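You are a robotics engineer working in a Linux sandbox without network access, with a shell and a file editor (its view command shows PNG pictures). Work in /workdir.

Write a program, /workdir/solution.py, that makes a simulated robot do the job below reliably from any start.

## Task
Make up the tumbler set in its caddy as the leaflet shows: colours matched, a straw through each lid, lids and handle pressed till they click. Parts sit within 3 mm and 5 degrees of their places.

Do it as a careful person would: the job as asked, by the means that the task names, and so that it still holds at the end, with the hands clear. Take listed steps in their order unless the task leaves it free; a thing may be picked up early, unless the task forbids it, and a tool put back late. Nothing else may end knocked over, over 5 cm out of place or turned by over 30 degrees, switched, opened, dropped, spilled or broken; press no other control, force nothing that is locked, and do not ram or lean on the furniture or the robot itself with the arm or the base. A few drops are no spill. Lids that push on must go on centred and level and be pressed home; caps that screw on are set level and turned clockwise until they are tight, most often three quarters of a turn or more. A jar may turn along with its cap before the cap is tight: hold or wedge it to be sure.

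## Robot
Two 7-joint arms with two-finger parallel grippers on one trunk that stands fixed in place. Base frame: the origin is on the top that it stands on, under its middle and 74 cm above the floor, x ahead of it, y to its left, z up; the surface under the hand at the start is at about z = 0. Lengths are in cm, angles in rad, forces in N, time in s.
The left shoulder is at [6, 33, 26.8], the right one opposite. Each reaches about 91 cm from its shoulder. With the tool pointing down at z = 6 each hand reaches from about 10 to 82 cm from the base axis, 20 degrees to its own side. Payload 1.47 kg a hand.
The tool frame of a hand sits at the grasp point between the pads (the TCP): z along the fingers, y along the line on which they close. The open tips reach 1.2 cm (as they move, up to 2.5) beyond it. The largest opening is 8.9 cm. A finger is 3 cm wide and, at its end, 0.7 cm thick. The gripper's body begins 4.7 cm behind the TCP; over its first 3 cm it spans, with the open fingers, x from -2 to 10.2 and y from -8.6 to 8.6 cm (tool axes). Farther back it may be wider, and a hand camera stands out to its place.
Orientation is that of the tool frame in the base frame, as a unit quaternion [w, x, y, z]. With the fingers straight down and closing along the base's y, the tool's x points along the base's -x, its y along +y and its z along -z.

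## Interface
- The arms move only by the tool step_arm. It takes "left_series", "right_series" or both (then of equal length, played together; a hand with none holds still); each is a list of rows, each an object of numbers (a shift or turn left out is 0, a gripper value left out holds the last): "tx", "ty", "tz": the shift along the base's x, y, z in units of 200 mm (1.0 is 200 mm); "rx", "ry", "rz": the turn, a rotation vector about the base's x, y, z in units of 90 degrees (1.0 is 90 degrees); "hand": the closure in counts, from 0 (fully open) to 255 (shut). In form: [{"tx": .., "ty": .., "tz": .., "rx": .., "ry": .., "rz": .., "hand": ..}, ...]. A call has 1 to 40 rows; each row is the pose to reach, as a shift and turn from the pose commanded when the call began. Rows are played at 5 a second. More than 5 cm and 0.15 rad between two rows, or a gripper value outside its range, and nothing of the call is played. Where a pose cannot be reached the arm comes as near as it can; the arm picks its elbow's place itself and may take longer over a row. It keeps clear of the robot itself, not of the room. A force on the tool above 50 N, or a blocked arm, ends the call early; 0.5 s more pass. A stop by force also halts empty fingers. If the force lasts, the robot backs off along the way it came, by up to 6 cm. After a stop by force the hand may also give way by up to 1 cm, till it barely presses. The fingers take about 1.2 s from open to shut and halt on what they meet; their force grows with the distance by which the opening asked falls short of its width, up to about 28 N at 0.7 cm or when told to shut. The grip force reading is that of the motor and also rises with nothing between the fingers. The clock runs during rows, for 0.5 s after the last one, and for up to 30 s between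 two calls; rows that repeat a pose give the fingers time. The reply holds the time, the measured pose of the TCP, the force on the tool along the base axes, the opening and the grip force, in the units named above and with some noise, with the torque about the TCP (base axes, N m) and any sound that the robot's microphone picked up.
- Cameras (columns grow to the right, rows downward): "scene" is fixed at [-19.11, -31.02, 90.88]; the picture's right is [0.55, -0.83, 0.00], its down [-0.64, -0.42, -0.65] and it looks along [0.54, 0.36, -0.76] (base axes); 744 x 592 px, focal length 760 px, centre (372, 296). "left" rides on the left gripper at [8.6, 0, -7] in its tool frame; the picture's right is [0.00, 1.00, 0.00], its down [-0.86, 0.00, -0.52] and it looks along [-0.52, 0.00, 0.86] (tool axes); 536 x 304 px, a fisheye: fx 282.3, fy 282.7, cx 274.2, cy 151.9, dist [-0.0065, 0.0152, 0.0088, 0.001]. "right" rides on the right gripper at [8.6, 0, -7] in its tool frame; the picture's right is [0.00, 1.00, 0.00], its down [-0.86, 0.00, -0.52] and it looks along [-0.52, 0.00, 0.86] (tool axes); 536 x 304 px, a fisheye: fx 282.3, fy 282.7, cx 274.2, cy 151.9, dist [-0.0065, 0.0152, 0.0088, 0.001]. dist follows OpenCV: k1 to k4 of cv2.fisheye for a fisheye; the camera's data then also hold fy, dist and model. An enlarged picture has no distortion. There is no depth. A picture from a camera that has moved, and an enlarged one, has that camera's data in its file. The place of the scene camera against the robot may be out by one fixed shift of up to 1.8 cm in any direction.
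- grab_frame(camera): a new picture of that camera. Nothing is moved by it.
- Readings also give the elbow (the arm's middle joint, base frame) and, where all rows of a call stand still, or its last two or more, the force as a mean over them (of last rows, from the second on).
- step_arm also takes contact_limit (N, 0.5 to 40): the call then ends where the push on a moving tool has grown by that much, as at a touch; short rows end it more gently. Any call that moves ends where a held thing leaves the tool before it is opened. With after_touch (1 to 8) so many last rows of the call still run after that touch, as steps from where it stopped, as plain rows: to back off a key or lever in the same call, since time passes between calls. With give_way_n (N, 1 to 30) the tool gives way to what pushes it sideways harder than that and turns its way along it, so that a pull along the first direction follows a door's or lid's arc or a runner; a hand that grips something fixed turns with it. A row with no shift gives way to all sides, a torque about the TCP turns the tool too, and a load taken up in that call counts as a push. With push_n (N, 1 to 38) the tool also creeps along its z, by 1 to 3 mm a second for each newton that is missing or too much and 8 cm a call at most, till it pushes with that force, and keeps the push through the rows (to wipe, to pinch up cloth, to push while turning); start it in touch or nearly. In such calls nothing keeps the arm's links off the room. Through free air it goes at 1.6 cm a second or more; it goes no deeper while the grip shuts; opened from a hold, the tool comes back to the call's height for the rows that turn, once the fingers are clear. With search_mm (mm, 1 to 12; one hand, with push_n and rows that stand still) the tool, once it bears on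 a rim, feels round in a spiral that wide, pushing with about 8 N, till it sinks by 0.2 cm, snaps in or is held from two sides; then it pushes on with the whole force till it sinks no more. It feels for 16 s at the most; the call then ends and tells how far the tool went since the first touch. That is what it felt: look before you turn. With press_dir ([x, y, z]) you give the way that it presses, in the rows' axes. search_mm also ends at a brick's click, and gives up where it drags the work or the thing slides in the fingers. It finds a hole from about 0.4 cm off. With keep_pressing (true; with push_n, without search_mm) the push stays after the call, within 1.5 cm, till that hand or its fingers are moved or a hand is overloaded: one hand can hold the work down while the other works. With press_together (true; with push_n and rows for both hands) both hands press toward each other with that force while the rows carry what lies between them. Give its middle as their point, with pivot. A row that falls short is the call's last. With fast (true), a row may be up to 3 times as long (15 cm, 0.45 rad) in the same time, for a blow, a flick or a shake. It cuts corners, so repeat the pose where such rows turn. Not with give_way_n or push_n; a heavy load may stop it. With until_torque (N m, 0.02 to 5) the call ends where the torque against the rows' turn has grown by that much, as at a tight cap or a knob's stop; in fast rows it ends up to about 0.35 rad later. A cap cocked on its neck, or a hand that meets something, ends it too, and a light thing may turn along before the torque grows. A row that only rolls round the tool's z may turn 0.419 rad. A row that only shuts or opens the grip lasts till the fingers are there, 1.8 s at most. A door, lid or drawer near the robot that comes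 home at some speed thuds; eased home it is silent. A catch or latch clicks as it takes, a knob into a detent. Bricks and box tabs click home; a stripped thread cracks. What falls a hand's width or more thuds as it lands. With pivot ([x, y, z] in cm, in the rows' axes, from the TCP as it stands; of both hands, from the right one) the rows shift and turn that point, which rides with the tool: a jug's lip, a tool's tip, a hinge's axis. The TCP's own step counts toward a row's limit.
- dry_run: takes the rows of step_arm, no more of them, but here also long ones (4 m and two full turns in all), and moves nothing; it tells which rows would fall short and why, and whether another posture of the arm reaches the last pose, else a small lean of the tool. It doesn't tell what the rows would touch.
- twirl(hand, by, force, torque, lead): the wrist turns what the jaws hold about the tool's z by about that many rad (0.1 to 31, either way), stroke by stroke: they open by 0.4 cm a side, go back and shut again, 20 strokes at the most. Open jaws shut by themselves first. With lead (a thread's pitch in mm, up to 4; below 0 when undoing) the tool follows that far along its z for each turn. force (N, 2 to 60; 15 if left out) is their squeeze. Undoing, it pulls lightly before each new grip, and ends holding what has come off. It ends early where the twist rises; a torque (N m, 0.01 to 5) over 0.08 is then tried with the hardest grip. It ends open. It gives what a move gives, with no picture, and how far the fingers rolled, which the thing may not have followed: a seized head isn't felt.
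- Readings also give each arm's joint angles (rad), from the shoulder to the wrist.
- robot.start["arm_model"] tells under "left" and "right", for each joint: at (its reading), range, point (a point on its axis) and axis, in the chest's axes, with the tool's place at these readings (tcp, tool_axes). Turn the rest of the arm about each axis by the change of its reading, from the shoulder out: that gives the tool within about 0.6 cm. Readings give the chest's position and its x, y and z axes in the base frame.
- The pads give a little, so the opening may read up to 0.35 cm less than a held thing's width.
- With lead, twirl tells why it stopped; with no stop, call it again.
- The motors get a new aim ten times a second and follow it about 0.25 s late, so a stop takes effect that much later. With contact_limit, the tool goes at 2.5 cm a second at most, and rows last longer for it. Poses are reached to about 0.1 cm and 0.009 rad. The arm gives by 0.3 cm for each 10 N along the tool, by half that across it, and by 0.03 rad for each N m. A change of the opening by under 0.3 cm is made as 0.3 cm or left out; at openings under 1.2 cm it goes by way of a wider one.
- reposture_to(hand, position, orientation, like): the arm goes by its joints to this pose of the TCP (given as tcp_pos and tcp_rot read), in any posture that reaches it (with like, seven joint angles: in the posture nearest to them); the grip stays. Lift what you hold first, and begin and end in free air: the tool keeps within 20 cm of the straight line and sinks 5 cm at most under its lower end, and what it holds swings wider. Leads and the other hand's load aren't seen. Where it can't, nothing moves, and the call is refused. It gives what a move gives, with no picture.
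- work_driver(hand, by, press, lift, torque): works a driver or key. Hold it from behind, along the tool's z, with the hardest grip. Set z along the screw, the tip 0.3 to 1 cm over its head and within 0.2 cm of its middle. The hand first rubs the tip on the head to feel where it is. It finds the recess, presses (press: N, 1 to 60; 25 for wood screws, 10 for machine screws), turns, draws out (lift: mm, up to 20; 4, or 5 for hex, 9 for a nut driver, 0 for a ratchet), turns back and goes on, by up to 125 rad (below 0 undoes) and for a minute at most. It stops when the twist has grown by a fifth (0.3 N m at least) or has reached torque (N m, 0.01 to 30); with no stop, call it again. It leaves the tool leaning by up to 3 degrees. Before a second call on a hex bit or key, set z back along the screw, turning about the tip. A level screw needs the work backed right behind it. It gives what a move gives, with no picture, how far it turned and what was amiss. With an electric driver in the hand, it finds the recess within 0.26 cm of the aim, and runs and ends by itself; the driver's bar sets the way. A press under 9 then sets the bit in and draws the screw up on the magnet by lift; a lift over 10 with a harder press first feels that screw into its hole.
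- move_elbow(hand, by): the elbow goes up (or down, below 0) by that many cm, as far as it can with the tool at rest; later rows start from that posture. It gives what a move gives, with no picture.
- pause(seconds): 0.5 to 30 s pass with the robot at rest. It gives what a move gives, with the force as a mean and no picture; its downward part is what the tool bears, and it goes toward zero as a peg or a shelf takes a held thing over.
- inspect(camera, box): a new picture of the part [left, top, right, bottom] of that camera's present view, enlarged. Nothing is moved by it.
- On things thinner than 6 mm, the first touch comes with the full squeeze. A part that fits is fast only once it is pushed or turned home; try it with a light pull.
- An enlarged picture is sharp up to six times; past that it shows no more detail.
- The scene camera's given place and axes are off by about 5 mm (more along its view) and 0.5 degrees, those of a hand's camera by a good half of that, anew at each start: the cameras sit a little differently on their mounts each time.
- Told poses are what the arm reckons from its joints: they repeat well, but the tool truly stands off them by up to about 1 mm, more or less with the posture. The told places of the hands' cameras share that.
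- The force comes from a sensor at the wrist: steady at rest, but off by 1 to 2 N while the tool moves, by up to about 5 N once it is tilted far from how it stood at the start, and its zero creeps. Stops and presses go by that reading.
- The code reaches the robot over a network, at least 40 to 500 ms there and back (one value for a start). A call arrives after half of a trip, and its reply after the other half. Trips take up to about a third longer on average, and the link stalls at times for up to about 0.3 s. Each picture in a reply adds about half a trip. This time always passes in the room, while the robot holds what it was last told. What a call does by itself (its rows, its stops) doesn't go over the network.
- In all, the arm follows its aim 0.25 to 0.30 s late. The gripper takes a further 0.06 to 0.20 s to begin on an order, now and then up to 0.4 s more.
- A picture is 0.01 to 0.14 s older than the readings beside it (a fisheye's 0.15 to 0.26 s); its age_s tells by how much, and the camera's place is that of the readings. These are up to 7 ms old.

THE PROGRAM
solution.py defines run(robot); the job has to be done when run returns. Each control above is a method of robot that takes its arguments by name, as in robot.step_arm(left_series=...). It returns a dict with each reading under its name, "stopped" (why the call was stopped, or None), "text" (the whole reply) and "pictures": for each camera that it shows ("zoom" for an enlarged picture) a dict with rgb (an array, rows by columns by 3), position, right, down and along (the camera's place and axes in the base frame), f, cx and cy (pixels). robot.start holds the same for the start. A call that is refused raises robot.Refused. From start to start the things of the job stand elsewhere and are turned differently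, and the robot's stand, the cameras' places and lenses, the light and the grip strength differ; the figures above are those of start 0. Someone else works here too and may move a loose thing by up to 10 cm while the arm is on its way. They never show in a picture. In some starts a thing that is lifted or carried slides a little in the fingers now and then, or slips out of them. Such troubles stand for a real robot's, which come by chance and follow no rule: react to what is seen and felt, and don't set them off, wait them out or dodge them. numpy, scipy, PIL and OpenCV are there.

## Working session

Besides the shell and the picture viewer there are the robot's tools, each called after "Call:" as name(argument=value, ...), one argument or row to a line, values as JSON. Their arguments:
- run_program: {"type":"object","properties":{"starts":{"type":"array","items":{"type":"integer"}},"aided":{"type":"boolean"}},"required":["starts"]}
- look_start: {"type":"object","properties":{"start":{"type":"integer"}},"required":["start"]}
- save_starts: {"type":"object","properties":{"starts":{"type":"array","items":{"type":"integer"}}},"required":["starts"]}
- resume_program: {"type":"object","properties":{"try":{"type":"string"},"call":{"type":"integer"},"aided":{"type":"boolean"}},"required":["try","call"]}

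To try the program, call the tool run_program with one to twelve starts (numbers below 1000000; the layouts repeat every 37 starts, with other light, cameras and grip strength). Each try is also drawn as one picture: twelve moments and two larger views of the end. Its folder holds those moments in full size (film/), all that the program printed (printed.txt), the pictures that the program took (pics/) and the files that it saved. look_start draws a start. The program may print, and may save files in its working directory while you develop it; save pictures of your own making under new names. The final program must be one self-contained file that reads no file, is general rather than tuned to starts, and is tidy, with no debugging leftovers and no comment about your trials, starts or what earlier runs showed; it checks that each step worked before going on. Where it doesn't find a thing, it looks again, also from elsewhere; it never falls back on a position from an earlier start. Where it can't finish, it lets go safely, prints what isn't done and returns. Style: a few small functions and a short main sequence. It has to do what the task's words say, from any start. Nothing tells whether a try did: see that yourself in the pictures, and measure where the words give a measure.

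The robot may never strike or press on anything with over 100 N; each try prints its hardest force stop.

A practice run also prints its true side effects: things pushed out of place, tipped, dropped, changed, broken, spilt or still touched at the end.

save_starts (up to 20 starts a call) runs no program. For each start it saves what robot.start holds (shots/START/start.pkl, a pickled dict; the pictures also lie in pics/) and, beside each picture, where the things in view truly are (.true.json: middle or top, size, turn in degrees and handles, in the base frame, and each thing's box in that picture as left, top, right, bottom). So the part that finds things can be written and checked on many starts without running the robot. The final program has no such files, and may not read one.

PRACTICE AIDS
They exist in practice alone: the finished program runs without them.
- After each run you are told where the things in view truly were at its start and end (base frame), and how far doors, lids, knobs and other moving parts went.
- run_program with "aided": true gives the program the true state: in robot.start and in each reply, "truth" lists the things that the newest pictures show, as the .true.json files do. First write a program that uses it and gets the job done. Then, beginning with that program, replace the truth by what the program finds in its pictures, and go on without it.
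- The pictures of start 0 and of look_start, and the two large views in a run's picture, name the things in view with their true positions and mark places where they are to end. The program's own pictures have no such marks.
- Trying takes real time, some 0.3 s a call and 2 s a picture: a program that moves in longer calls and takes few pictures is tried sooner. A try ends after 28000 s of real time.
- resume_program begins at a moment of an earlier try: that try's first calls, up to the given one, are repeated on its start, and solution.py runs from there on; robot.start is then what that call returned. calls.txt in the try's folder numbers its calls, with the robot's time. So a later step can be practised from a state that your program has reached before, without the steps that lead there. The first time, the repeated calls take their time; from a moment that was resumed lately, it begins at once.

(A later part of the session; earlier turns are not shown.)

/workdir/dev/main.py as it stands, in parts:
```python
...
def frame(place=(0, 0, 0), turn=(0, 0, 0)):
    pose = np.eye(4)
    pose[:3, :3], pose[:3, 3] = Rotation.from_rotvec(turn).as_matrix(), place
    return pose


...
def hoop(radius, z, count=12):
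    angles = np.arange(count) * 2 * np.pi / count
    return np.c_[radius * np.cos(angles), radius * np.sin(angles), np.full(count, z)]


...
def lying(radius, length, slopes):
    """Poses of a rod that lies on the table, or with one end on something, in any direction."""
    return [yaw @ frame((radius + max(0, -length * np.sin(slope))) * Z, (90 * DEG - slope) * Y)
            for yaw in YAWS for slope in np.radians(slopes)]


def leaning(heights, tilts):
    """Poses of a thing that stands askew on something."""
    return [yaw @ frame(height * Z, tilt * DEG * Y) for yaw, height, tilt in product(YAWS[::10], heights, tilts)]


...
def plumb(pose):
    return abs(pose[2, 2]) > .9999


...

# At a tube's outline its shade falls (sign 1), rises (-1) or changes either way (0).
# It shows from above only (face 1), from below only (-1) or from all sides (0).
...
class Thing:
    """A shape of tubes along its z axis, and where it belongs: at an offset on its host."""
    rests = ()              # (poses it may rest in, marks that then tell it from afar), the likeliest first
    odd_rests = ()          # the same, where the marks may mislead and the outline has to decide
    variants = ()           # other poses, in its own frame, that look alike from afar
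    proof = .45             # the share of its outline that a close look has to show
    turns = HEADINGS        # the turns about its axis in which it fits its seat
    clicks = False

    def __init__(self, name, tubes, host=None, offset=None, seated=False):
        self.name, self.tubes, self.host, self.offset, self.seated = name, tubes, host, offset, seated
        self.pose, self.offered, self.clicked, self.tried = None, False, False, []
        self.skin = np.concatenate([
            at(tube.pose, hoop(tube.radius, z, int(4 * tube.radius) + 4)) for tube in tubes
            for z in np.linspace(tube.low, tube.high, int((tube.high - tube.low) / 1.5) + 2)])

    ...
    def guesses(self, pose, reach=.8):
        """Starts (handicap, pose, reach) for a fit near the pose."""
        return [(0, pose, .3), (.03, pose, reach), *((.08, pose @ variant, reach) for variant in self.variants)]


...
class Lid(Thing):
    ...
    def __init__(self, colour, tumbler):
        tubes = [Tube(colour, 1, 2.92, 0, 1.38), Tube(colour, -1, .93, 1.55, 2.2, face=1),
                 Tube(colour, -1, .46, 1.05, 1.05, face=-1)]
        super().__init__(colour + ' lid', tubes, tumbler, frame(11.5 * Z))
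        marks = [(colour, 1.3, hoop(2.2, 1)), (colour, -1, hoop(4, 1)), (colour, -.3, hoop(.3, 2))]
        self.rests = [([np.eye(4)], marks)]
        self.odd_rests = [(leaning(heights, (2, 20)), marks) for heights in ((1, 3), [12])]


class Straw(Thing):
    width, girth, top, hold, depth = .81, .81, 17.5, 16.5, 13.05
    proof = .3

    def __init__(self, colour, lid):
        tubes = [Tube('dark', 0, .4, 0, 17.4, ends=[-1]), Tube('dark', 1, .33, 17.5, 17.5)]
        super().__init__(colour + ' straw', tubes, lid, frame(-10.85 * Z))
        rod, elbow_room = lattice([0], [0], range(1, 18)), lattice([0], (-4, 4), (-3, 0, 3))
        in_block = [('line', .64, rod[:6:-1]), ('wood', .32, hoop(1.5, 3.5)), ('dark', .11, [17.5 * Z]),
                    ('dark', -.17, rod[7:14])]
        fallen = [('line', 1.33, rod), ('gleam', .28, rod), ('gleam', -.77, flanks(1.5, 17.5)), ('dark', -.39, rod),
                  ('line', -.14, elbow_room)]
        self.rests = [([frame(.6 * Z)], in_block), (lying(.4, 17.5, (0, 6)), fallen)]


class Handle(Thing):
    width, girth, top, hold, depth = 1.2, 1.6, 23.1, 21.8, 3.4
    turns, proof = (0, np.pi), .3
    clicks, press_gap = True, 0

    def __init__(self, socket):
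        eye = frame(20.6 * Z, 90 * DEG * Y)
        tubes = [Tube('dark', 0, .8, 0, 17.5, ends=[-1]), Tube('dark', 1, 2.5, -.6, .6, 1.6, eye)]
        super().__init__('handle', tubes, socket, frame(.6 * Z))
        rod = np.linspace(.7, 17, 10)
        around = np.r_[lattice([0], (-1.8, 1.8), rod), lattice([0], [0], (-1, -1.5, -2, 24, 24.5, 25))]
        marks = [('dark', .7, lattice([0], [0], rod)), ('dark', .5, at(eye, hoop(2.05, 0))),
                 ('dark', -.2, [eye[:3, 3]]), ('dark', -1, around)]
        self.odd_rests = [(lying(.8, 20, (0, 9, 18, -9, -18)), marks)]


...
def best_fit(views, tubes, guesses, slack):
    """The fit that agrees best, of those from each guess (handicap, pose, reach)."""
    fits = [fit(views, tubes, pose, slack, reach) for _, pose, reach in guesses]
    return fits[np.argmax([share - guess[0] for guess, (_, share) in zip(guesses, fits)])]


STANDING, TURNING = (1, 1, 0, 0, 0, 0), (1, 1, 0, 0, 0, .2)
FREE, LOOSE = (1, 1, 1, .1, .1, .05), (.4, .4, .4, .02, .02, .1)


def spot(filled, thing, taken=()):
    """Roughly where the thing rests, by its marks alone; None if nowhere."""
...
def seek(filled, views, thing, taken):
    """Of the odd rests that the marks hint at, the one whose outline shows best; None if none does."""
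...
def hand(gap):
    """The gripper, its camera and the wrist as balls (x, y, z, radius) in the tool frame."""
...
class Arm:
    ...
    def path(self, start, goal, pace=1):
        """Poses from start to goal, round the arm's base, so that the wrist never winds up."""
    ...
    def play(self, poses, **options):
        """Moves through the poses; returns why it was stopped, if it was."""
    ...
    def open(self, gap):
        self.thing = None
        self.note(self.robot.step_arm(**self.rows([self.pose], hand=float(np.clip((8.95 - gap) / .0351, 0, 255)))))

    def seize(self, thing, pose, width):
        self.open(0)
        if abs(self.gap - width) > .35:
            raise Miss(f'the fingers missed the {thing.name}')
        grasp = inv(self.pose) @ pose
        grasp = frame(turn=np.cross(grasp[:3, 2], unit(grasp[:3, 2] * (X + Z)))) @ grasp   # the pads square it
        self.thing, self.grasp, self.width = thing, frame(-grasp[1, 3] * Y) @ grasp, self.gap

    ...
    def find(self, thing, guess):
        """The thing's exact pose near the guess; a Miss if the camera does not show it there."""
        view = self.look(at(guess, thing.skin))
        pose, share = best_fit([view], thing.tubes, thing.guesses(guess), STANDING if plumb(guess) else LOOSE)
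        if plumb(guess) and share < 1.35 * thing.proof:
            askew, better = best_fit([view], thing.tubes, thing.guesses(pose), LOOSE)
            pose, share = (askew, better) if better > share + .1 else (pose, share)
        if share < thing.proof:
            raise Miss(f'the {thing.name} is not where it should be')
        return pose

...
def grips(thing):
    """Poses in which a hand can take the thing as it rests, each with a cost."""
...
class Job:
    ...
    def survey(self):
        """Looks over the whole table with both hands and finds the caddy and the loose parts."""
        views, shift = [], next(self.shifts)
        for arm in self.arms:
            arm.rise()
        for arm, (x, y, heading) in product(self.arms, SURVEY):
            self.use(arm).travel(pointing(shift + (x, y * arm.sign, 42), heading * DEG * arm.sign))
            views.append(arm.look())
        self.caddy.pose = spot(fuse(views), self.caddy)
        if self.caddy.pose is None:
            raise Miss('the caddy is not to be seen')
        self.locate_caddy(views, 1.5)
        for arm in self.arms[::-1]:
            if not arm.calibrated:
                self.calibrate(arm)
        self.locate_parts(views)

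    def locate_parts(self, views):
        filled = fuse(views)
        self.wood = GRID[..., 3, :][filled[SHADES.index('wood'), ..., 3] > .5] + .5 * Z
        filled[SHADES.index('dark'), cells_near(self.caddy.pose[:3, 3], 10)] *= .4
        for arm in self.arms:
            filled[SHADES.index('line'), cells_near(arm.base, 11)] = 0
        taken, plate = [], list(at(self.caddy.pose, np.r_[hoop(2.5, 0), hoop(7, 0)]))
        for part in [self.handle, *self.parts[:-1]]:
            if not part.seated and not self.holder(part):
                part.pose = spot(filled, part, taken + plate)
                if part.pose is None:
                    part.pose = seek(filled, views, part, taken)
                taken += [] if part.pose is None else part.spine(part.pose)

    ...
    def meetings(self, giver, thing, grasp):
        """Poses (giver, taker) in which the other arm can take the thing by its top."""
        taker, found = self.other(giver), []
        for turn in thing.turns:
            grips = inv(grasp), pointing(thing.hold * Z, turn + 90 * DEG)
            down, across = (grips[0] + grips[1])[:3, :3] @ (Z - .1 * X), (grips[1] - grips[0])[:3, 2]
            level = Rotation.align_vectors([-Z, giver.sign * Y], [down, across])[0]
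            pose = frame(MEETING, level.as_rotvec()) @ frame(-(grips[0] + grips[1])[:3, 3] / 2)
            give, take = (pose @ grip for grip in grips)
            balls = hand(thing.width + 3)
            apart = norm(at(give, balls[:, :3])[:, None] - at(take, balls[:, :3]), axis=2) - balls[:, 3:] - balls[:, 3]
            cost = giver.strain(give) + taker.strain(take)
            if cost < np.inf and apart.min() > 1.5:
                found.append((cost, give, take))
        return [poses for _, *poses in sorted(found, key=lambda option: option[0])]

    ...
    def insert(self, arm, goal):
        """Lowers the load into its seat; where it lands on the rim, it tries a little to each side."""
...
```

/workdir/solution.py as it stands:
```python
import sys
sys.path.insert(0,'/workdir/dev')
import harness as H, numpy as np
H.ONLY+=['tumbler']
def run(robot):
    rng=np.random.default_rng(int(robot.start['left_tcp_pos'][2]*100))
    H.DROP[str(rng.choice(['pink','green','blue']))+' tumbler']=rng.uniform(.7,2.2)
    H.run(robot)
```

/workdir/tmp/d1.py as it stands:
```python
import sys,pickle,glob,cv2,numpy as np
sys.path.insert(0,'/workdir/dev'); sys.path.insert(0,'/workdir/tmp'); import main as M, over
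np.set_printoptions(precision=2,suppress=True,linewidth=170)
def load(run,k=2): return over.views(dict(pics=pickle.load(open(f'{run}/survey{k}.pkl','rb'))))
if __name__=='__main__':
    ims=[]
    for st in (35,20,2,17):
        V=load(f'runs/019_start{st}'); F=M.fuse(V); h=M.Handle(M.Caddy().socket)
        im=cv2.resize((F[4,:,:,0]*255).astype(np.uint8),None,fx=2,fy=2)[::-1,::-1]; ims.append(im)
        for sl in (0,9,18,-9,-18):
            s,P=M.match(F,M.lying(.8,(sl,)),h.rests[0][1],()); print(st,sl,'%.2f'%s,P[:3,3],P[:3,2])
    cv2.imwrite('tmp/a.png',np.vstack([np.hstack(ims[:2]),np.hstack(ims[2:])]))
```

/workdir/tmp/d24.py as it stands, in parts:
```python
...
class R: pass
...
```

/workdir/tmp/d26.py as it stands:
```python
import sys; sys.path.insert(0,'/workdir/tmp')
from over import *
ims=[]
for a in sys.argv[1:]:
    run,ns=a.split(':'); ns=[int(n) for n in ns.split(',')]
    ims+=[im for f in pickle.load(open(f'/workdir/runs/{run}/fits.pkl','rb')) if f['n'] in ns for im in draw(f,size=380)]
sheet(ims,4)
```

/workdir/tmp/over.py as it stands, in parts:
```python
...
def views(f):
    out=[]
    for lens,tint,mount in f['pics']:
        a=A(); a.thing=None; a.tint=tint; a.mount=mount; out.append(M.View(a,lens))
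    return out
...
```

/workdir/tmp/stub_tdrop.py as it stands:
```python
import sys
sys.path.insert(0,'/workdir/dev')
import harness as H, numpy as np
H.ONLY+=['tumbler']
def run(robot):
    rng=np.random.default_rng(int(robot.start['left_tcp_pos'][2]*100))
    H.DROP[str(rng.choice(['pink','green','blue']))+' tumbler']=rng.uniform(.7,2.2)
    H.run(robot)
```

```bash
cd /workdir && python - <<'E'
p='dev/main.py'; s=open(p).read()
def rep(a,b,n=1):
    global s
    assert s.count(a)==n,(s.count(a),a); s=s.replace(a,b)
rep("[(leaning(heights, (2, 20)), marks) for heights in ((1, 3), [12])]","[(leaning(heights, (2, 20)), [*marks, (colour, -.8, hoop(2, 8))]) for heights in ((1, 3), [12])]")
rep('''                if part.pose is None:
                    part.pose = seek(''','''                if part.pose is None and part.host.seated:
                    part.pose = seek(''')
rep('''    def seize(self, thing, pose, width):''','''    def back_off(self):
        """Draws an empty hand back from whatever it has reached for."""
        if not self.thing:
            self.open(self.gap + 2)
            self.play(self.path(self.pose, self.pose @ frame(-7 * Z)))

    def seize(self, thing, pose, width):''')
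rep('''                for arm in self.arms:
                    if again and not arm.thing:
                        arm.open(arm.gap + 2)
''','''                for arm in self.arms if again else ():
                    arm.back_off()
''')
open(p,'w').write(s)
E
sed "s/ONLY+=\['tumbler'\]/ONLY+=['tumbler','lid']/; s/+' tumbler'/+' lid'/" tmp/stub_tdrop.py > solution.py; cp solution.py tmp/stub_ldrop.py; cat solution.py
```

```text
import sys
sys.path.insert(0,'/workdir/dev')
import harness as H, numpy as np
H.ONLY+=['tumbler','lid']
def run(robot):
    rng=np.random.default_rng(int(robot.start['left_tcp_pos'][2]*100))
    H.DROP[str(rng.choice(['pink','green','blue']))+' lid']=rng.uniform(.7,2.2)
    H.run(robot)
```

Call:
run_program(
  starts=[1,4,6,8,17,21,29,36],
  aided=true,
)

```text
start 1: the program ran to its end; ended at 866 s after 386 calls; force stops 0; side effects: none; picture: runs/037_start1/film.png
truly, at the start (base frame, cm): tumbler caddy middle [34.5, 8.1, 2.0], turned -99.0 degrees; straw tumbler middle [32.8, 27.7, 6.3], turned -180.0 degrees; steel straw middle [26.2, -11.6, 9.4], turned -85.0 degrees; straw tumbler middle [42.4, 48.9, 6.3], turned 159.0 degrees; steel straw middle [26.7, -16.6, 9.4], turned -85.0 degrees; straw tumbler middle [42.3, 28.5, 6.3], turned 102.0 degrees; steel straw middle [27.1, -21.6, 9.4], turned -85.0 degrees; straw lid middle [42.2, -9.3, 1.1], turned -10.0 degrees; straw lid middle [21.2, 36.5, 1.1], turned 26.0 degrees; straw lid middle [15.0, 18.5, 1.1], turned 83.0 degrees; caddy handle middle [33.8, -26.3, 4.3], turned 149.0 degrees; straw block middle [26.9, -19.1, 2.3], turned -85.0 degrees; tumbler leaflet middle [60.4, 10.8, 13.3], turned -85.0 degrees
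truly, at the end (base frame, cm): tumbler caddy middle [34.4, 8.2, 2.0], turned -98.0 degrees; straw tumbler middle [32.3, 13.6, 6.9], turned -143.0 degrees; steel straw middle [26.2, -11.6, 9.4], turned -85.0 degrees; straw tumbler middle [40.2, 7.4, 6.9], turned 51.0 degrees; steel straw middle [26.7, -16.6, 9.4], turned -85.0 degrees; straw tumbler middle [30.8, 3.6, 6.9], turned 126.0 degrees; steel straw middle [27.1, -21.6, 9.4], turned -85.0 degrees; straw lid middle [32.3, 13.6, 13.2], turned 42.0 degrees; straw lid middle [40.2, 7.4, 13.2], turned -73.0 degrees; straw lid middle [30.8, 3.6, 13.2], turned 105.0 degrees; caddy handle middle [33.8, -26.3, 4.3], turned 149.0 degrees
  69   147 STOP stopped in row 4 (left hand): the held thing left the
Trouble: the pink tumbler slipped out of the fingers
 135   294 STOP stopped in row 5 (left hand): the held thing left the
Trouble: the green tumbler slipped out of the fingers
 287   644 TEST DROP green lid 2.2 [32.21 13.67 26.8 ]
Trouble: test drop
Not done: pink straw, green straw, blue straw, handle
real 756 s

start 4: the program ran to its end; ended at 1148 s after 536 calls; force stops 0; side effects: none; picture: runs/037_start4/film.png
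truly, at the start (base frame, cm): tumbler caddy middle [34.8, -8.1, 2.0], turned -100.0 degrees; straw tumbler middle [31.1, 15.9, 6.3], turned -92.0 degrees; steel straw middle [25.9, -30.7, 9.4], turned -128.0 degrees; straw tumbler middle [49.8, 9.2, 6.3], turned -52.0 degrees; steel straw middle [22.9, -34.6, 9.4], turned -128.0 degrees; straw tumbler middle [21.9, 28.1, 6.3], turned -36.0 degrees; steel straw middle [19.8, -38.6, 9.4], turned -128.0 degrees; straw lid middle [16.5, -17.2, 1.1], turned -14.0 degrees; straw lid middle [42.1, 22.2, 1.1], turned -43.0 degrees; straw lid middle [17.0, 4.0, 1.1], turned -138.0 degrees; caddy handle middle [39.8, -33.6, 0.8], turned -20.0 degrees; straw block middle [21.4, -36.6, 2.3], turned -128.0 degrees; tumbler leaflet middle [61.6, -24.4, 13.3], turned -83.0 degrees
truly, at the end (base frame, cm): tumbler caddy middle [35.0, -8.3, 2.0], turned -100.0 degrees; straw tumbler middle [33.0, -2.9, 6.9], turned -115.0 degrees; steel straw middle [25.9, -30.7, 9.4], turned -128.0 degrees; straw tumbler middle [40.8, -9.3, 6.9], turned 59.0 degrees; steel straw middle [22.9, -34.6, 9.4], turned -128.0 degrees; straw tumbler middle [31.4, -12.8, 6.9], turned -166.0 degrees; steel straw middle [19.8, -38.6, 9.4], turned -128.0 degrees; straw lid middle [33.0, -2.9, 13.2], turned -26.0 degrees; straw lid middle [40.8, -9.3, 13.2], turned -70.0 degrees; straw lid middle [40.4, 10.4, 1.1], turned -1.0 degrees; caddy handle middle [39.8, -33.6, 0.8], turned -20.0 degrees
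 224   453 TEST DROP blue lid 1.3 [ 29.19 -14.38  30.  ]
Trouble: test drop
Trouble: the fingers missed the blue lid
Trouble: the fingers missed the blue lid
Trouble: the blue lid is not where it should be
Trouble: the blue lid is not where it should be
Trouble: the blue lid is not where it should be
Trouble: the blue lid is not where it should be
Not done: blue lid, pink straw, green straw, blue straw, handle
real 1144 s

start 6: the program ran to its end; ended at 561 s after 290 calls; force stops 0; side effects: none; picture: runs/037_start6/film.png
truly, at the start (base frame, cm): tumbler caddy middle [36.1, 17.7, 2.0], turned -119.0 degrees; straw tumbler middle [12.9, 25.0, 6.3], turned -107.0 degrees; steel straw middle [33.5, -3.0, 9.4], turned -90.0 degrees; straw tumbler middle [33.3, 51.1, 6.3], turned 121.0 degrees; steel straw middle [33.5, -8.0, 9.4], turned -90.0 degrees; straw tumbler middle [35.2, 60.2, 6.3], turned 50.0 degrees; steel straw middle [33.5, -13.0, 9.4], turned -90.0 degrees; straw lid middle [18.9, -5.1, 1.1], turned -161.0 degrees; straw lid middle [16.5, 11.4, 1.1], turned 145.0 degrees; straw lid middle [16.2, 38.3, 1.1], turned -163.0 degrees; caddy handle middle [43.3, -17.7, 0.8], turned -16.0 degrees; tumbler leaflet middle [63.1, 9.1, 13.3], turned -88.0 degrees; straw block middle [33.5, -10.5, 2.3], turned -90.0 degrees; tumbler box middle [60.9, 47.3, 9.5], turned -90.0 degrees; tumbler box middle [70.0, 47.3, 9.5], turned -93.0 degrees
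truly, at the end (base frame, cm): tumbler caddy middle [36.1, 17.7, 2.0], turned -119.0 degrees; straw tumbler middle [36.0, 23.5, 6.9], turned -77.0 degrees; steel straw middle [33.5, -3.0, 9.4], turned -90.0 degrees; straw tumbler middle [41.2, 14.9, 6.9], turned 137.0 degrees; steel straw middle [33.5, -8.0, 9.4], turned -90.0 degrees; straw tumbler middle [31.2, 14.7, 6.9], turned -53.0 degrees; steel straw middle [33.5, -13.0, 9.4], turned -90.0 degrees; straw lid middle [36.0, 23.5, 13.2], turned -26.0 degrees; straw lid middle [41.2, 14.9, 13.2], turned 148.0 degrees; straw lid middle [31.2, 14.7, 13.2], turned 124.0 degrees; caddy handle middle [43.3, -17.7, 0.8], turned -16.0 degrees
 184   353 TEST DROP green lid 1.0 [31.31 23.22 30.  ]
Trouble: test drop
Not done: pink straw, green straw, blue straw, handle
real 543 s

start 8: the program ran to its end; ended at 704 s after 302 calls; force stops 0; side effects: none; picture: runs/037_start8/film.png
truly, at the start (base frame, cm): tumbler caddy middle [31.7, 10.5, 2.0], turned -90.0 degrees; straw tumbler middle [42.8, 25.9, 6.3], turned 29.0 degrees; steel straw middle [37.0, -10.4, 9.4], turned -73.0 degrees; straw tumbler middle [31.0, 26.4, 6.3], turned -32.0 degrees; steel straw middle [38.5, -15.2, 9.4], turned -73.0 degrees; straw tumbler middle [26.4, 36.8, 6.3], turned -161.0 degrees; steel straw middle [40.0, -20.0, 9.4], turned -73.0 degrees; straw lid middle [14.7, -13.2, 1.1], turned -56.0 degrees; straw lid middle [13.4, 22.5, 1.1], turned 52.0 degrees; straw lid middle [15.8, 9.1, 1.1], turned -67.0 degrees; caddy handle middle [28.1, -10.2, 0.8], turned 1.0 degrees; tumbler leaflet middle [62.7, 7.8, 13.3], turned -85.0 degrees; straw block middle [39.3, -17.6, 2.3], turned -73.0 degrees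; tumbler box middle [60.9, 42.3, 9.5], turned -90.0 degrees; tumbler box middle [70.0, 42.3, 9.5], turned -93.0 degrees; tumbler box middle [60.9, 51.2, 9.5], turned -91.0 degrees
truly, at the end (base frame, cm): tumbler caddy middle [31.5, 11.3, 2.0], turned -91.0 degrees; straw tumbler middle [28.7, 16.4, 6.9], turned 58.0 degrees; steel straw middle [37.0, -10.4, 9.4], turned -73.0 degrees; straw tumbler middle [37.3, 11.2, 6.9], turned -48.0 degrees; steel straw middle [38.5, -15.2, 9.4], turned -73.0 degrees; straw tumbler middle [28.5, 6.4, 6.9], turned 153.0 degrees; steel straw middle [40.0, -20.0, 9.4], turned -73.0 degrees; straw lid middle [28.7, 16.4, 13.2], turned -132.0 degrees; straw lid middle [37.3, 11.2, 13.2], turned 65.0 degrees; straw lid middle [28.5, 6.4, 13.2], turned -47.0 degrees; caddy handle middle [28.1, -10.2, 0.8], turned 1.0 degrees
 214   500 TEST DROP blue lid 0.9 [25.03  7.94 30.  ]
Trouble: test drop
Not done: pink straw, green straw, blue straw, handle
real 620 s

start 17: the program ran to its end; ended at 1009 s after 452 calls; force stops 0; side effects: none; picture: runs/037_start17/film.png
truly, at the start (base frame, cm): tumbler caddy middle [27.0, 6.2, 2.0], turned -85.0 degrees; straw tumbler middle [32.4, 31.4, 6.3], turned 178.0 degrees; steel straw middle [22.5, -10.9, 9.4], turned -71.0 degrees; straw tumbler middle [23.6, 25.4, 6.3], turned -113.0 degrees; steel straw middle [24.2, -15.6, 9.4], turned -71.0 degrees; straw tumbler middle [35.1, 41.9, 6.3], turned 15.0 degrees; steel straw middle [25.8, -20.3, 9.4], turned -71.0 degrees; straw lid middle [7.9, -13.8, 1.1], turned 48.0 degrees; straw lid middle [20.3, 35.3, 1.1], turned 132.0 degrees; straw lid middle [3.9, 11.9, 1.1], turned -56.0 degrees;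 caddy handle middle [35.1, -24.0, 0.8], turned 8.0 degrees; tumbler leaflet middle [53.9, -3.8, 13.3], turned -82.0 degrees; tumbler box middle [55.9, 37.3, 9.5], turned -90.0 degrees; tumbler box middle [65.0, 37.3, 9.5], turned -93.0 degrees; straw block middle [25.0, -18.0, 2.3], turned -71.0 degrees; tumbler box middle [55.9, 46.2, 9.5], turned -91.0 degrees
truly, at the end (base frame, cm): tumbler caddy middle [27.3, 6.4, 2.0], turned -85.0 degrees; straw tumbler middle [24.1, 11.2, 6.9], turned 123.0 degrees; steel straw middle [22.5, -10.9, 9.4], turned -71.0 degrees; straw tumbler middle [33.2, 6.9, 6.9], turned -123.0 degrees; steel straw middle [24.2, -15.6, 9.4], turned -71.0 degrees; straw tumbler middle [24.9, 1.2, 6.9], turned -26.0 degrees; steel straw middle [25.8, -20.3, 9.4], turned -71.0 degrees; straw lid middle [24.1, 11.2, 13.2], turned 50.0 degrees; straw lid middle [27.3, 6.6, 4.9], turned -176.0 degrees; straw lid middle [24.9, 1.2, 13.2], turned -111.0 degrees; caddy handle middle [35.1, -24.0, 0.8], turned 8.0 degrees
 138   293 TEST DROP pink lid 1.6 [29.    7.25 29.97]
Trouble: test drop
Trouble: the pink lid is not where it should be
Trouble: the pink lid is not to be seen
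Trouble: the pink lid is not where it should be
Trouble: the pink lid is not where it should be
Trouble: the pink lid is not where it should be
Trouble: the pink lid is not to be seen
Not done: pink lid, pink straw, green straw, blue straw, handle
real 872 s

start 21: the program ran to its end; ended at 834 s after 422 calls; force stops 0; side effects: none; picture: runs/037_start21/film.png
truly, at the start (base frame, cm): tumbler caddy middle [35.4, 19.8, 2.0], turned 98.0 degrees; straw tumbler middle [29.4, 44.8, 6.3], turned 31.0 degrees; steel straw middle [40.5, -11.5, 9.4], turned -77.0 degrees; straw tumbler middle [18.9, 39.8, 6.3], turned 56.0 degrees; steel straw middle [41.6, -16.3, 9.4], turned -77.0 degrees; straw tumbler middle [49.4, 55.0, 6.3], turned -134.0 degrees; steel straw middle [42.7, -21.2, 9.4], turned -77.0 degrees; straw lid middle [26.2, -7.2, 1.1], turned 20.0 degrees; straw lid middle [42.2, 39.3, 1.1], turned 29.0 degrees; straw lid middle [12.8, 8.1, 1.1], turned -177.0 degrees; caddy handle middle [32.9, 3.0, 0.8], turned -97.0 degrees; straw block middle [42.2, -18.8, 2.3], turned -77.0 degrees; tumbler leaflet middle [63.3, 7.8, 13.3], turned -91.0 degrees; tumbler box middle [60.9, 42.3, 9.5], turned -90.0 degrees; tumbler box middle [60.9, 51.2, 9.5], turned -91.0 degrees; tumbler box middle [70.0, 42.3, 9.5], turned -93.0 degrees
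truly, at the end (base frame, cm): tumbler caddy middle [35.3, 19.7, 2.0], turned 98.0 degrees; straw tumbler middle [38.9, 15.1, 6.9], turned -20.0 degrees; steel straw middle [40.5, -11.5, 9.4], turned -77.0 degrees; straw tumbler middle [29.6, 18.8, 6.9], turned 166.0 degrees; steel straw middle [41.6, -16.3, 9.4], turned -77.0 degrees; straw tumbler middle [37.5, 25.1, 6.9], turned 70.0 degrees; steel straw middle [42.7, -21.2, 9.4], turned -77.0 degrees; straw lid middle [38.9, 15.1, 13.2], turned 43.0 degrees; straw lid middle [29.6, 18.8, 13.2], turned -19.0 degrees; straw lid middle [37.5, 25.1, 13.2], turned -150.0 degrees; caddy handle middle [32.9, 3.0, 0.8], turned -97.0 degrees
  70   136 STOP stopped in row 5 (left hand): the held thing left the
Trouble: the pink tumbler slipped out of the fingers
 276   524 TEST DROP blue lid 1.4 [35.42 25.8  29.99]
Trouble: test drop
Trouble: the right hand cannot bring the blue lid to its place
Not done: pink straw, green straw, blue straw, handle
real 772 s

start 29: the program ran to its end; ended at 915 s after 369 calls; force stops 0; side effects: none; picture: runs/037_start29/film.png
truly, at the start (base frame, cm): tumbler caddy middle [38.0, -0.9, 2.0], turned 166.0 degrees; straw tumbler middle [29.9, 28.7, 6.3], turned 33.0 degrees; steel straw middle [31.7, -18.5, 9.4], turned -85.0 degrees; straw tumbler middle [45.1, 30.6, 6.3], turned 90.0 degrees; steel straw middle [32.1, -23.5, 9.4], turned -85.0 degrees; straw tumbler middle [34.8, 41.4, 6.3], turned 89.0 degrees; steel straw middle [32.5, -28.4, 9.4], turned -85.0 degrees; straw lid middle [18.1, -16.6, 1.1], turned -6.0 degrees; straw lid middle [20.3, 32.2, 1.1], turned -122.0 degrees; straw lid middle [14.3, -2.9, 1.1], turned -152.0 degrees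; caddy handle middle [43.2, -28.7, 0.8], turned 15.0 degrees; tumbler leaflet middle [61.0, 0.1, 13.3], turned -90.0 degrees; straw block middle [32.3, -25.9, 2.3], turned -85.0 degrees; tumbler box middle [60.9, 32.3, 9.5], turned -90.0 degrees; tumbler box middle [70.0, 32.3, 9.5], turned -93.0 degrees; tumbler box middle [60.9, 41.2, 9.5], turned -91.0 degrees
truly, at the end (base frame, cm): tumbler caddy middle [38.1, -1.2, 2.0], turned 167.0 degrees; straw tumbler middle [43.6, 0.5, 6.9], turned -24.0 degrees; steel straw middle [31.7, -18.5, 9.4], turned -85.0 degrees; straw tumbler middle [36.9, -6.9, 6.9], turned 92.0 degrees; steel straw middle [32.1, -23.5, 9.4], turned -85.0 degrees; straw tumbler middle [33.8, 2.8, 6.9], turned 30.0 degrees; steel straw middle [32.5, -28.4, 9.4], turned -85.0 degrees; straw lid middle [43.6, 0.5, 13.2], turned -5.0 degrees; straw lid middle [36.9, -6.9, 13.2], turned -106.0 degrees; straw lid middle [33.8, 2.8, 13.2], turned -179.0 degrees; caddy handle middle [43.2, -28.7, 0.8], turned 15.0 degrees
 179   420 TEST DROP green lid 1.3 [46.3  -0.94 29.99]
Trouble: test drop
Trouble: the fingers missed the green lid
Not done: pink straw, green straw, blue straw, handle
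real 850 s

start 36: the program ran to its end; ended at 935 s after 432 calls; force stops 0; side effects: none; picture: runs/037_start36/film.png
truly, at the start (base frame, cm): tumbler caddy middle [28.3, 11.6, 2.0], turned -28.0 degrees; straw tumbler middle [22.8, 34.0, 6.3], turned 122.0 degrees; steel straw middle [21.6, -13.8, 9.4], turned -63.0 degrees; straw tumbler middle [9.7, 1.4, 6.3], turned -40.0 degrees; steel straw middle [23.9, -18.3, 9.4], turned -63.0 degrees; straw tumbler middle [38.2, 41.8, 6.3], turned 132.0 degrees; steel straw middle [26.1, -22.7, 9.4], turned -63.0 degrees; straw lid middle [40.3, -9.4, 1.1], turned -94.0 degrees; straw lid middle [43.7, 32.2, 1.1], turned 131.0 degrees; straw lid middle [29.1, 51.5, 1.1], turned -148.0 degrees; caddy handle middle [33.5, -37.1, 0.8], turned 77.0 degrees; straw block middle [25.0, -20.5, 2.3], turned -63.0 degrees; tumbler leaflet middle [57.5, 3.6, 13.3], turned -86.0 degrees; tumbler box middle [55.9, 37.3, 9.5], turned -90.0 degrees; tumbler box middle [65.0, 37.3, 9.5], turned -93.0 degrees
truly, at the end (base frame, cm): tumbler caddy middle [28.4, 11.6, 2.0], turned -29.0 degrees; straw tumbler middle [22.6, 11.5, 6.9], turned 47.0 degrees; steel straw middle [21.6, -13.8, 9.4], turned -63.0 degrees; straw tumbler middle [31.2, 16.6, 6.9], turned 83.0 degrees; steel straw middle [23.9, -18.3, 9.4], turned -63.0 degrees; straw tumbler middle [31.4, 6.6, 6.9], turned 74.0 degrees; steel straw middle [26.1, -22.7, 9.4], turned -63.0 degrees; straw lid middle [22.6, 11.5, 13.2], turned -153.0 degrees; straw lid middle [31.2, 16.6, 13.2], turned 163.0 degrees; straw lid middle [31.4, 6.6, 13.2], turned 125.0 degrees; caddy handle middle [33.5, -37.1, 0.8], turned 77.0 degrees
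 176   366 TEST DROP green lid 0.9 [22.27 16.34 30.  ]
Trouble: test drop
Trouble: the left hand did not get through: stopped in row 3 (left han
Trouble: the left hand did not get through: stopped in row 5 (left han
Trouble: the left hand did not get through: stopped in row 3 (left han
Not done: pink straw, green straw, blue straw, handle
real 847 s
```

```bash
cd /workdir && for s in 4 29 36 17; do echo == $s; grep -v "scores\|locate_caddy\|seek\|survey\|foot\|costs\|reposture\| dry " runs/037_start$s/log.txt | sed -n '/after drop/,$p' | sed "s/('andle.*//; s/ps:.*//; s/ F \[.*//; s/d\[.*->//; s/  */ /g" | cut -c1-135 | head -$([ $s = 17 ] && echo 8 || echo 26); done
```

```text
== 4
 228 461 after drop []
Trouble: test drop
 260 530 fallen []
 260 530 bl:(14.0,-20.0) 
 264 546 fit#41 confirm q0.29 [ 30.58 -12.46 12.1 ]
 264 546 fit#42 confirm q0.30 [ 30.57 -12.45 12.07]
 264 546 pick blue lid
 269 560 fit#43 pick q0.99 [ 14.11 -19.49 2.2 ]
 271 566 touch right False [ 14.16 -19.51 2.72] roll 1 tilt [-0.14 30.3 0. ] gap 7.57
 272 566 fit#44 pick q0.60 [ 14.14 -19.42 2.2 ]
 272 566 fit#45 pick q0.56 [ 14.11 -19.46 2.17]
 273 569 seize right None [ 14.17 -19.5 2.75] roll 1 tilt [-0.14 30.3 -0. ] gap 5.89
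 275 572 hand_over right
 282 588 fit#46 hand_over q0.95 [33.11 -0.67 41.76]
Trouble: the fingers missed the blue lid
 318 664 fallen [('w lid', [32.0, -36.8, 39.0], -37.0, 154), 
 318 664 bl:None 
 318 664 hand_over right
 332 698 fit#50 hand_over q0.56 [33.02 -0.87 41.54]
Trouble: the fingers missed the blue lid
 367 770 fallen [('w lid', [30.8, -37.9, 38.9], -39.0, 167), 
 367 770 bl:None 
 367 770 hand_over right
 381 803 fit#55 hand_over q0.31 [33. -0.87 41.67]
Trouble: the blue lid is not where it should be
 415 871 fallen [('w lid', [30.8, -37.9, 39.0], -39.0, 167), 
== 29
 183 431 after drop [('w lid', [48.5, -2.9, 1.1], 180), ('w lid', [36.8, -6.9, 13.2], 0), ('w lid', [14.3, -2.9, 1.1], 0)]
Trouble: test drop
 216 514 fallen [('w lid', [48.5, -2.9, 1.1], -55.0, 180), 
 216 514 gl:(48.8,-2.8 ax[-0.33 -0.02 -0.95]) bl:(14.0,-3.0) 
 222 537 fit#41 confirm q0.19 [43.54 1.19 12.1 ]
 222 537 fit#42 confirm q0.20 [43.54 1.19 12.11]
 222 537 pick green lid
 230 564 fit#43 pick q0.58 [48.9 -2.93 2.41]
 232 571 touch right False [49.22 -2.88 3.35] roll -95 tilt [ 0.09 15.04 -0. ] gap 7.65
 233 571 fit#44 pick q0.51 [48.88 -2.97 2.28]
 234 574 seize right None [49.24 -2.95 3.22] roll -95 tilt [-0.3 15.23 0. ] gap 5.88
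 236 578 hand_over right
 244 599 fit#45 hand_over q0.70 [32.93 -0.54 41.81]
Trouble: the fingers missed the green lid
 278 687 fallen [('w lid', [34.2, -33.8, 38.4], 35.0, 146), 
 278 687 gl:None bl:(14.5,-3.0) 
 278 687 hand_over right
 291 724 fit#50 hand_over q0.75 [33.01 -0.54 41.91]
 294 737 seize left None [33.07 2.08 42.24] roll -75 tilt [ 46.21 -73.77 0. ] gap 5.85
 298 750 place left
 304 762 fit#51 place q0.67 [43.56 0.4 0.6 ]
 305 762 fit#52 regard q0.95 [39.95 3.76 28.7 ]
 305 762 held green lid truth-est [ 0.08 0.01 -0.07] tilt 4 est 2.4
 308 775 touch left True [43.69 0.22 15.24] roll -2 tilt [ 0.37 -2.81 0. ] gap 5.85
 311 779 fit#53 confirm q0.87 [43.48 0.46 12.1 ]
 311 779 press green lid
== 36
 180 374 after drop []
Trouble: test drop
 210 433 fallen []
 210 433 gl:(18.9,16.9 ax[ 0.01 -0.25 -0.97]) bl:(29.0,51.5) 
 210 433 pick blue lid
 216 459 fit#40 pick q0.98 [29. 51.49 0. ]
 218 464 touch left False [28.93 51.48 2.33] roll 6 tilt [-0.11 0.04 0. ] gap 7.64
 219 464 fit#41 pick q0.98 [28.96 51.47 0. ]
 220 467 seize left None [28.94 51.49 2.35] roll 6 tilt [-0.11 0.04 0. ] gap 5.8
 222 470 place left
 225 474 fit#42 place q0.74 [31.4 6.65 0.6 ]
 226 474 fit#43 regard q0.98 [27.81 9.8 29.08]
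 229 486 touch left True [31.26 6.65 14.51] roll 3 tilt [0.21 0.08 0. ] gap 5.8
 232 489 fit#44 confirm q0.88 [31.28 6.6 12.1 ]
 232 489 press blue lid
 237 493 fit#45 confirm q0.89 [31.28 6.56 12.1 ]
 240 503 touch left True [31.3 6.52 16.23] roll 3 tilt [0.06 0.15 0. ] gap 2.64
 244 507 heard: snap
 244 507 click at [31.33 6.5 16.11]
 245 508 pick green lid
 251 525 fit#46 pick q0.84 [18.86 17.02 2.24]
Trouble: the left hand did not get through: stopped in row 3 (left hand): the force on the tool changed by as much as was asked; the co
 286 600 fallen []
 286 600 gl:(19.0,16.9 ax[-0.14 -0.24 -0.96]) 
 286 600 pick green lid
Trouble: the left hand did not get through: stopped in row 5 (left hand): the force on the tool changed by as much as was asked; the co
== 17
 142 302 after drop [('w lid', [7.9, -13.8, 1.1], 0), ('w lid', [27.3, 6.6, 4.9], 158), ('w lid', [3.9, 11.9, 1.1], 0)]
Trouble: test drop
 172 364 fallen [('w lid', [27.3, 6.6, 4.9], -176.0, 158), 
 172 364 pl:(33.0,6.8) gl:(8.0,-13.6) bl:(4.0,12.0) 
 179 388 fit#37 confirm q0.27 [32.9 7.59 12.1 ]
 179 388 fit#38 confirm q0.29 [32.86 7.75 12.19]
 179 388 pick pink lid
 187 410 fit#39 pick q0.38 [33. 6.86 10.93]
```

```bash
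cd /workdir && python tmp/d26.py 037_start4:44,46,50,55 037_start29:43,44,45,50 037_start36:46 037_start17:37,39; grep -n "fit#4[6-9]\|fit#5[0-9]\|Trouble\|costs\|touch\|seize" runs/037_start36/log.txt | sed -n '/fit#46/,$p' | grep -v "seek\|locate" | cut -c1-130 | head -20
```

```text
123: 251   525   fit#46 pick q0.84 d[-0.16  0.01  0.14] t[ 0. -0.  0.] -> [18.86 17.02  2.24]
124:Trouble: the left hand did not get through: stopped in row 3 (left hand): the force on the tool changed by as much as was aske
141: 286   600     costs [11.42 14.58 18.3  18.6  18.87]
146:Trouble: the left hand did not get through: stopped in row 5 (left hand): the force on the tool changed by as much as was aske
163: 329   698     costs [17.4  18.24 18.32 18.56 20.37]
165:Trouble: the left hand did not get through: stopped in row 3 (left hand): the force on the tool changed by as much as was aske
182: 370   802     costs [15.4  17.84 18.09 18.34 18.83]
187: 382   838     touch left False [18.69 16.87  3.48] roll -38 tilt [-0.24  0.08  0.  ] gap 7.6 F [-0.4  0.4 -0.1] j [ 1.2 -0.5 
189: 384   840     seize left None [18.69 16.87  3.51] roll -38 tilt [-0.16  0.   -0.  ] gap 5.8 F [-0.3  0.4  0.3] j [ 1.2 -0.5 -
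192: 396   863     seize right None [33.08 -1.98 41.43] roll -7 tilt [ 61.03 -56.52   0.  ] gap 6.01 F [-2.2  0.   3.5] j [ 1.7 -1
198: 407   892     touch right True [22.63 11.49 15.82] roll 21 tilt [-0.33 -0.32  0.  ] gap 6.01 F [0.1 0.1 0.5] j [ 2.1  0.2 -0.
200: 409   895     touch right True [22.67 11.75 15.78] roll 22 tilt [ 0.24 -0.41 -0.  ] gap 6.01 F [ 0.2  0.4 -0.2] j [ 2.1  0.2 
202: 411   898     touch right True [22.61 11.21 15.69] roll 21 tilt [-0.16 -0.16  0.  ] gap 6.01 F [0.4 0.5 0. ] j [ 2.1  0.1 -0.
204: 413   902     touch right True [22.88 11.39 14.72] roll 22 tilt [ 0.24 -0.25 -0.  ] gap 6.01 F [0.6 0.2 0.7] j [ 2.1  0.2 -0.
209: 424   920     touch right True [22.69 11.49 16.27] roll 7 tilt [-0.09  0.07  0.  ] gap 2.56 F [0.1 0.1 0.6] j [ 2.1  0.1 -0.9
```

View /workdir/tmp/a.png

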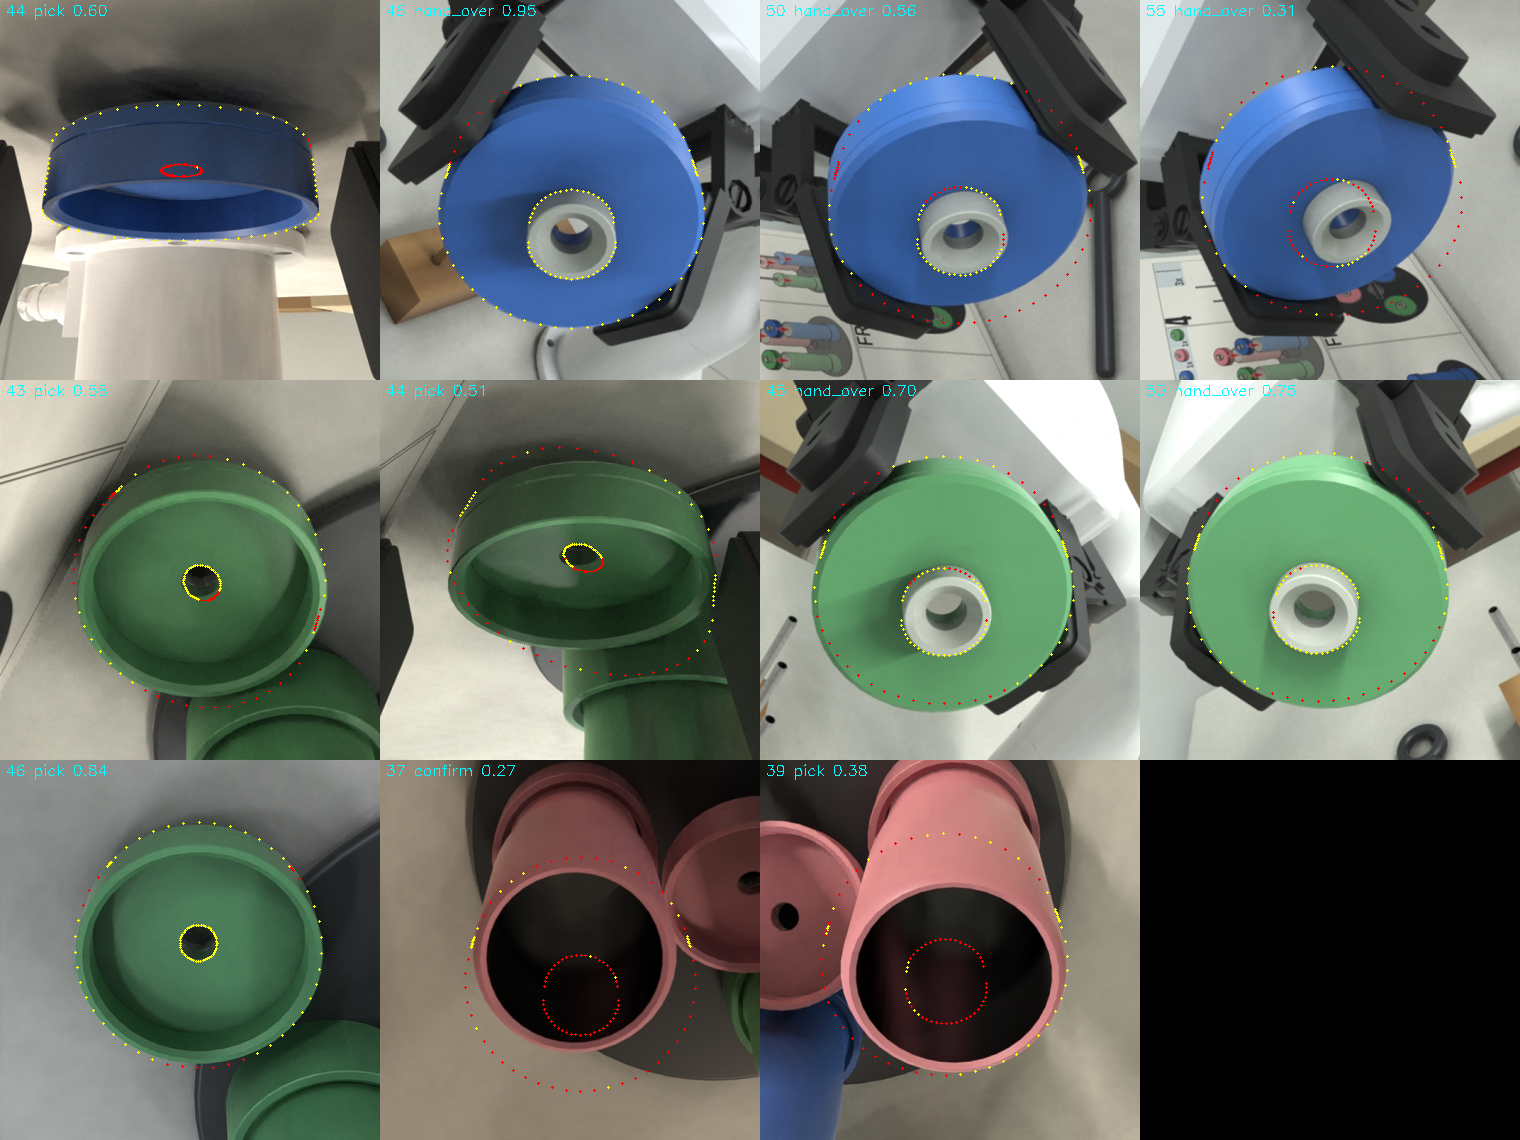

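```bash
cd /workdir && python - <<'E'
p='dev/main.py'; s=open(p).read()
def rep(a,b,n=1):
    global s
    assert s.count(a)==n,(s.count(a),a); s=s.replace(a,b)
rep('''STANDING, TURNING = (1, 1, 0, 0, 0, 0), (1, 1, 0, 0, 0, .2)
FREE, LOOSE = (1, 1, 1, .1, .1, .05), (.4, .4, .4, .02, .02, .1)


''','')
rep('''# At a tube's outline its shade''','''# How far a fit may shift and turn a pose, along and about its own axes.
STANDING, TURNING = (1, 1, 0, 0, 0, 0), (1, 1, 0, 0, 0, .2)
FREE, LOOSE = (1, 1, 1, .1, .1, .05), (.4, .4, .4, .02, .02, .1)

# At a tube's outline its shade''')
rep('''    proof = .45             # the share of its outline that a close look has to show
''','''    proof = .45             # the share of its outline that a close look has to show
    slack = FREE            # how far such a look may move it where it does not stand plumb
''')
rep("    proof = .3\n","    proof, slack = .3, LOOSE\n")
rep("    turns, proof = (0, np.pi), .3\n","    turns, proof, slack = (0, np.pi), .3, LOOSE\n")
rep("STANDING if plumb(guess) else LOOSE)","STANDING if plumb(guess) else thing.slack)")
rep("thing.guesses(pose), LOOSE)","thing.guesses(pose), thing.slack)")
rep("balls = hand(thing.width + 3)\n","balls = np.r_[hand(thing.width), hand(thing.width + 3)]\n")
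open(p,'w').write(s)
E
cat > tmp/d28.py <<'E'
import sys,glob; sys.path.insert(0,'/workdir/tmp')
from over import *
np.set_printoptions(precision=2,suppress=True,linewidth=170)
for p in sorted(glob.glob('runs/03[4-7]*/fits.pkl')):
  for f in pickle.load(open(p,'rb')):
    if f['who'] in('pick','hand_over') and f['tubes'][0][2] in(2.92,2.53) and abs(f['pose'][0][1][2,2])<.9999:
        V=views(f); T=(M.Lid if f['tubes'][0][2]==2.92 else M.Tumbler)(f['tubes'][0][0],None); g=f['pose'][0][1]
        P,q=M.best_fit(V,T.tubes,T.guesses(g),M.FREE)
        print('%s%s %d %.2f>%.2f t%.0f>%.0f d%.1f;'%(p[5:16].replace('start',''),T.name[-3],f['n'],f['q'],q,*np.degrees(np.arccos([f['out'][2,2],P[2,2]])),M.norm((P-f['out'])[:3,3])),end=' ')
E
python tmp/d28.py
cat > tmp/d29.py <<'E'
from d24 import *
r=R(); r.start=pickle.load(open('/workdir/shots/0/start.pkl','rb')); j=M.Job(r)
for th,poses in ((j.lids[0],[M.Lid.variants[0]]),(j.tumblers[0],M.lying(2.45,12.5,[0])[:1]),(j.handle,M.lying(.8,20,[0])[:1]),(j.straws[0],M.lying(.4,20,[0])[:1])):
    th.pose=M.frame((30,20,0))@poses[0]; G=list(M.grips(th))
    n=[[len(j.meetings(a,th,M.inv(p)@th.pose)) for c,p in G[::7]] for a in j.arms]
    print(th.name,n)
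E
python tmp/d29.py
```

```text
034_33l 9 0.92>0.92 t83>83 d0.0; 035_30l 13 0.64>0.78 t12>13 d0.7; 035_30l 14 0.55>0.74 t12>11 d0.5; 036_14l 37 0.71>0.85 t7>174 d13.9; 036_14l 38 0.56>0.69 t7>4 d0.6; 036_16l 19 0.51>0.86 t94>87 d12.6; 036_16l 20 0.53>0.82 t94>88 d12.4; 036_16l 21 0.37>0.73 t47>137 d12.6; 036_16l 26 0.47>0.76 t135>136 d0.4; 036_16l 31 0.83>0.87 t44>44 d0.2; 036_22l 18 0.72>0.75 t89>89 d0.0; 036_22l 19 0.83>0.86 t89>90 d0.2; 036_22l 20 0.85>0.88 t53>53 d0.1; 036_3/l 33 0.59>0.91 t85>86 d0.2; 036_3/l 34 0.58>0.80 t86>86 d0.1; 036_3/l 35 0.62>0.85 t44>42 d0.4; 036_7/l 18 0.59>0.90 t88>88 d0.1; 036_7/l 19 0.61>0.88 t88>88 d0.0; 036_7/l 20 0.82>0.87 t47>48 d0.2; 037_1/l 28 0.85>1.00 t89>90 d0.3; 037_1/l 29 0.99>0.98 t89>89 d0.0; 037_1/l 30 0.80>0.83 t54>54 d0.1; 037_17l 39 0.38>0.47 t2>1 d1.6; 037_17l 61 0.33>0.48 t1>1 d0.5; 037_17l 65 0.32>0.46 t2>1 d1.9; 037_17l 71 0.37>0.48 t178>179 d2.0; 037_21l 17 0.72>0.80 t90>87 d0.3; 037_21l 18 0.79>0.81 t90>90 d0.0; 037_21l 19 0.84>0.91 t44>44 d0.1; 037_21l 57 0.91>0.92 t90>91 d0.0; 037_29l 43 0.58>0.71 t161>164 d0.5; 037_29l 44 0.51>0.70 t161>172 d0.4; 037_29l 45 0.70>0.92 t87>80 d0.2; 037_29l 50 0.75>0.94 t87>81 d0.1; 037_36l 46 0.84>0.83 t166>167 d0.2; 037_36l 67 0.85>0.83 t166>167 d0.2; 037_36l 78 0.55>0.68 t162>167 d0.4; 037_36l 79 0.46>0.64 t162>170 d0.2; 037_36l 80 0.52>0.96 t83>94 d0.7; 037_4/l 46 0.95>0.94 t75>75 d0.0; 037_4/l 50 0.56>0.93 t75>87 d0.3; 037_4/l 55 0.31>0.41 t75>78 d0.4; 037_4/l 60 0.34>0.46 t75>78 d0.3; 037_4/l 65 0.41>0.43 t105>78 d2.5; 037_4/l 70 0.33>0.43 t75>78 d0.4; pink lid [[2, 2, 2, 2, 1, 1, 1, 2, 2, 2, 2, 2, 2, 2, 2, 2, 2, 2], [2, 2, 2, 2, 1, 1, 1, 2, 2, 2, 2, 2, 2, 2, 2, 2, 2, 2]]
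pink tumbler [[11, 11, 7, 20, 4, 0, 20, 20, 21, 0, 0, 20, 2, 2, 0, 2, 20, 14, 20, 4, 0, 20, 20, 17, 0, 0], [11, 12, 7, 20, 4, 0, 20, 21, 20, 0, 0, 20, 2, 2, 0, 2, 20, 16, 20, 4, 0, 20, 17, 20, 0, 0]]
handle [[2, 2, 2, 2, 2, 2, 2, 2, 0], [2, 2, 2, 2, 2, 2, 2, 2, 0]]
pink straw [[21, 20, 21, 20, 11, 20, 20, 21, 0], [21, 20, 21, 20, 11, 20, 20, 21, 0]]
```

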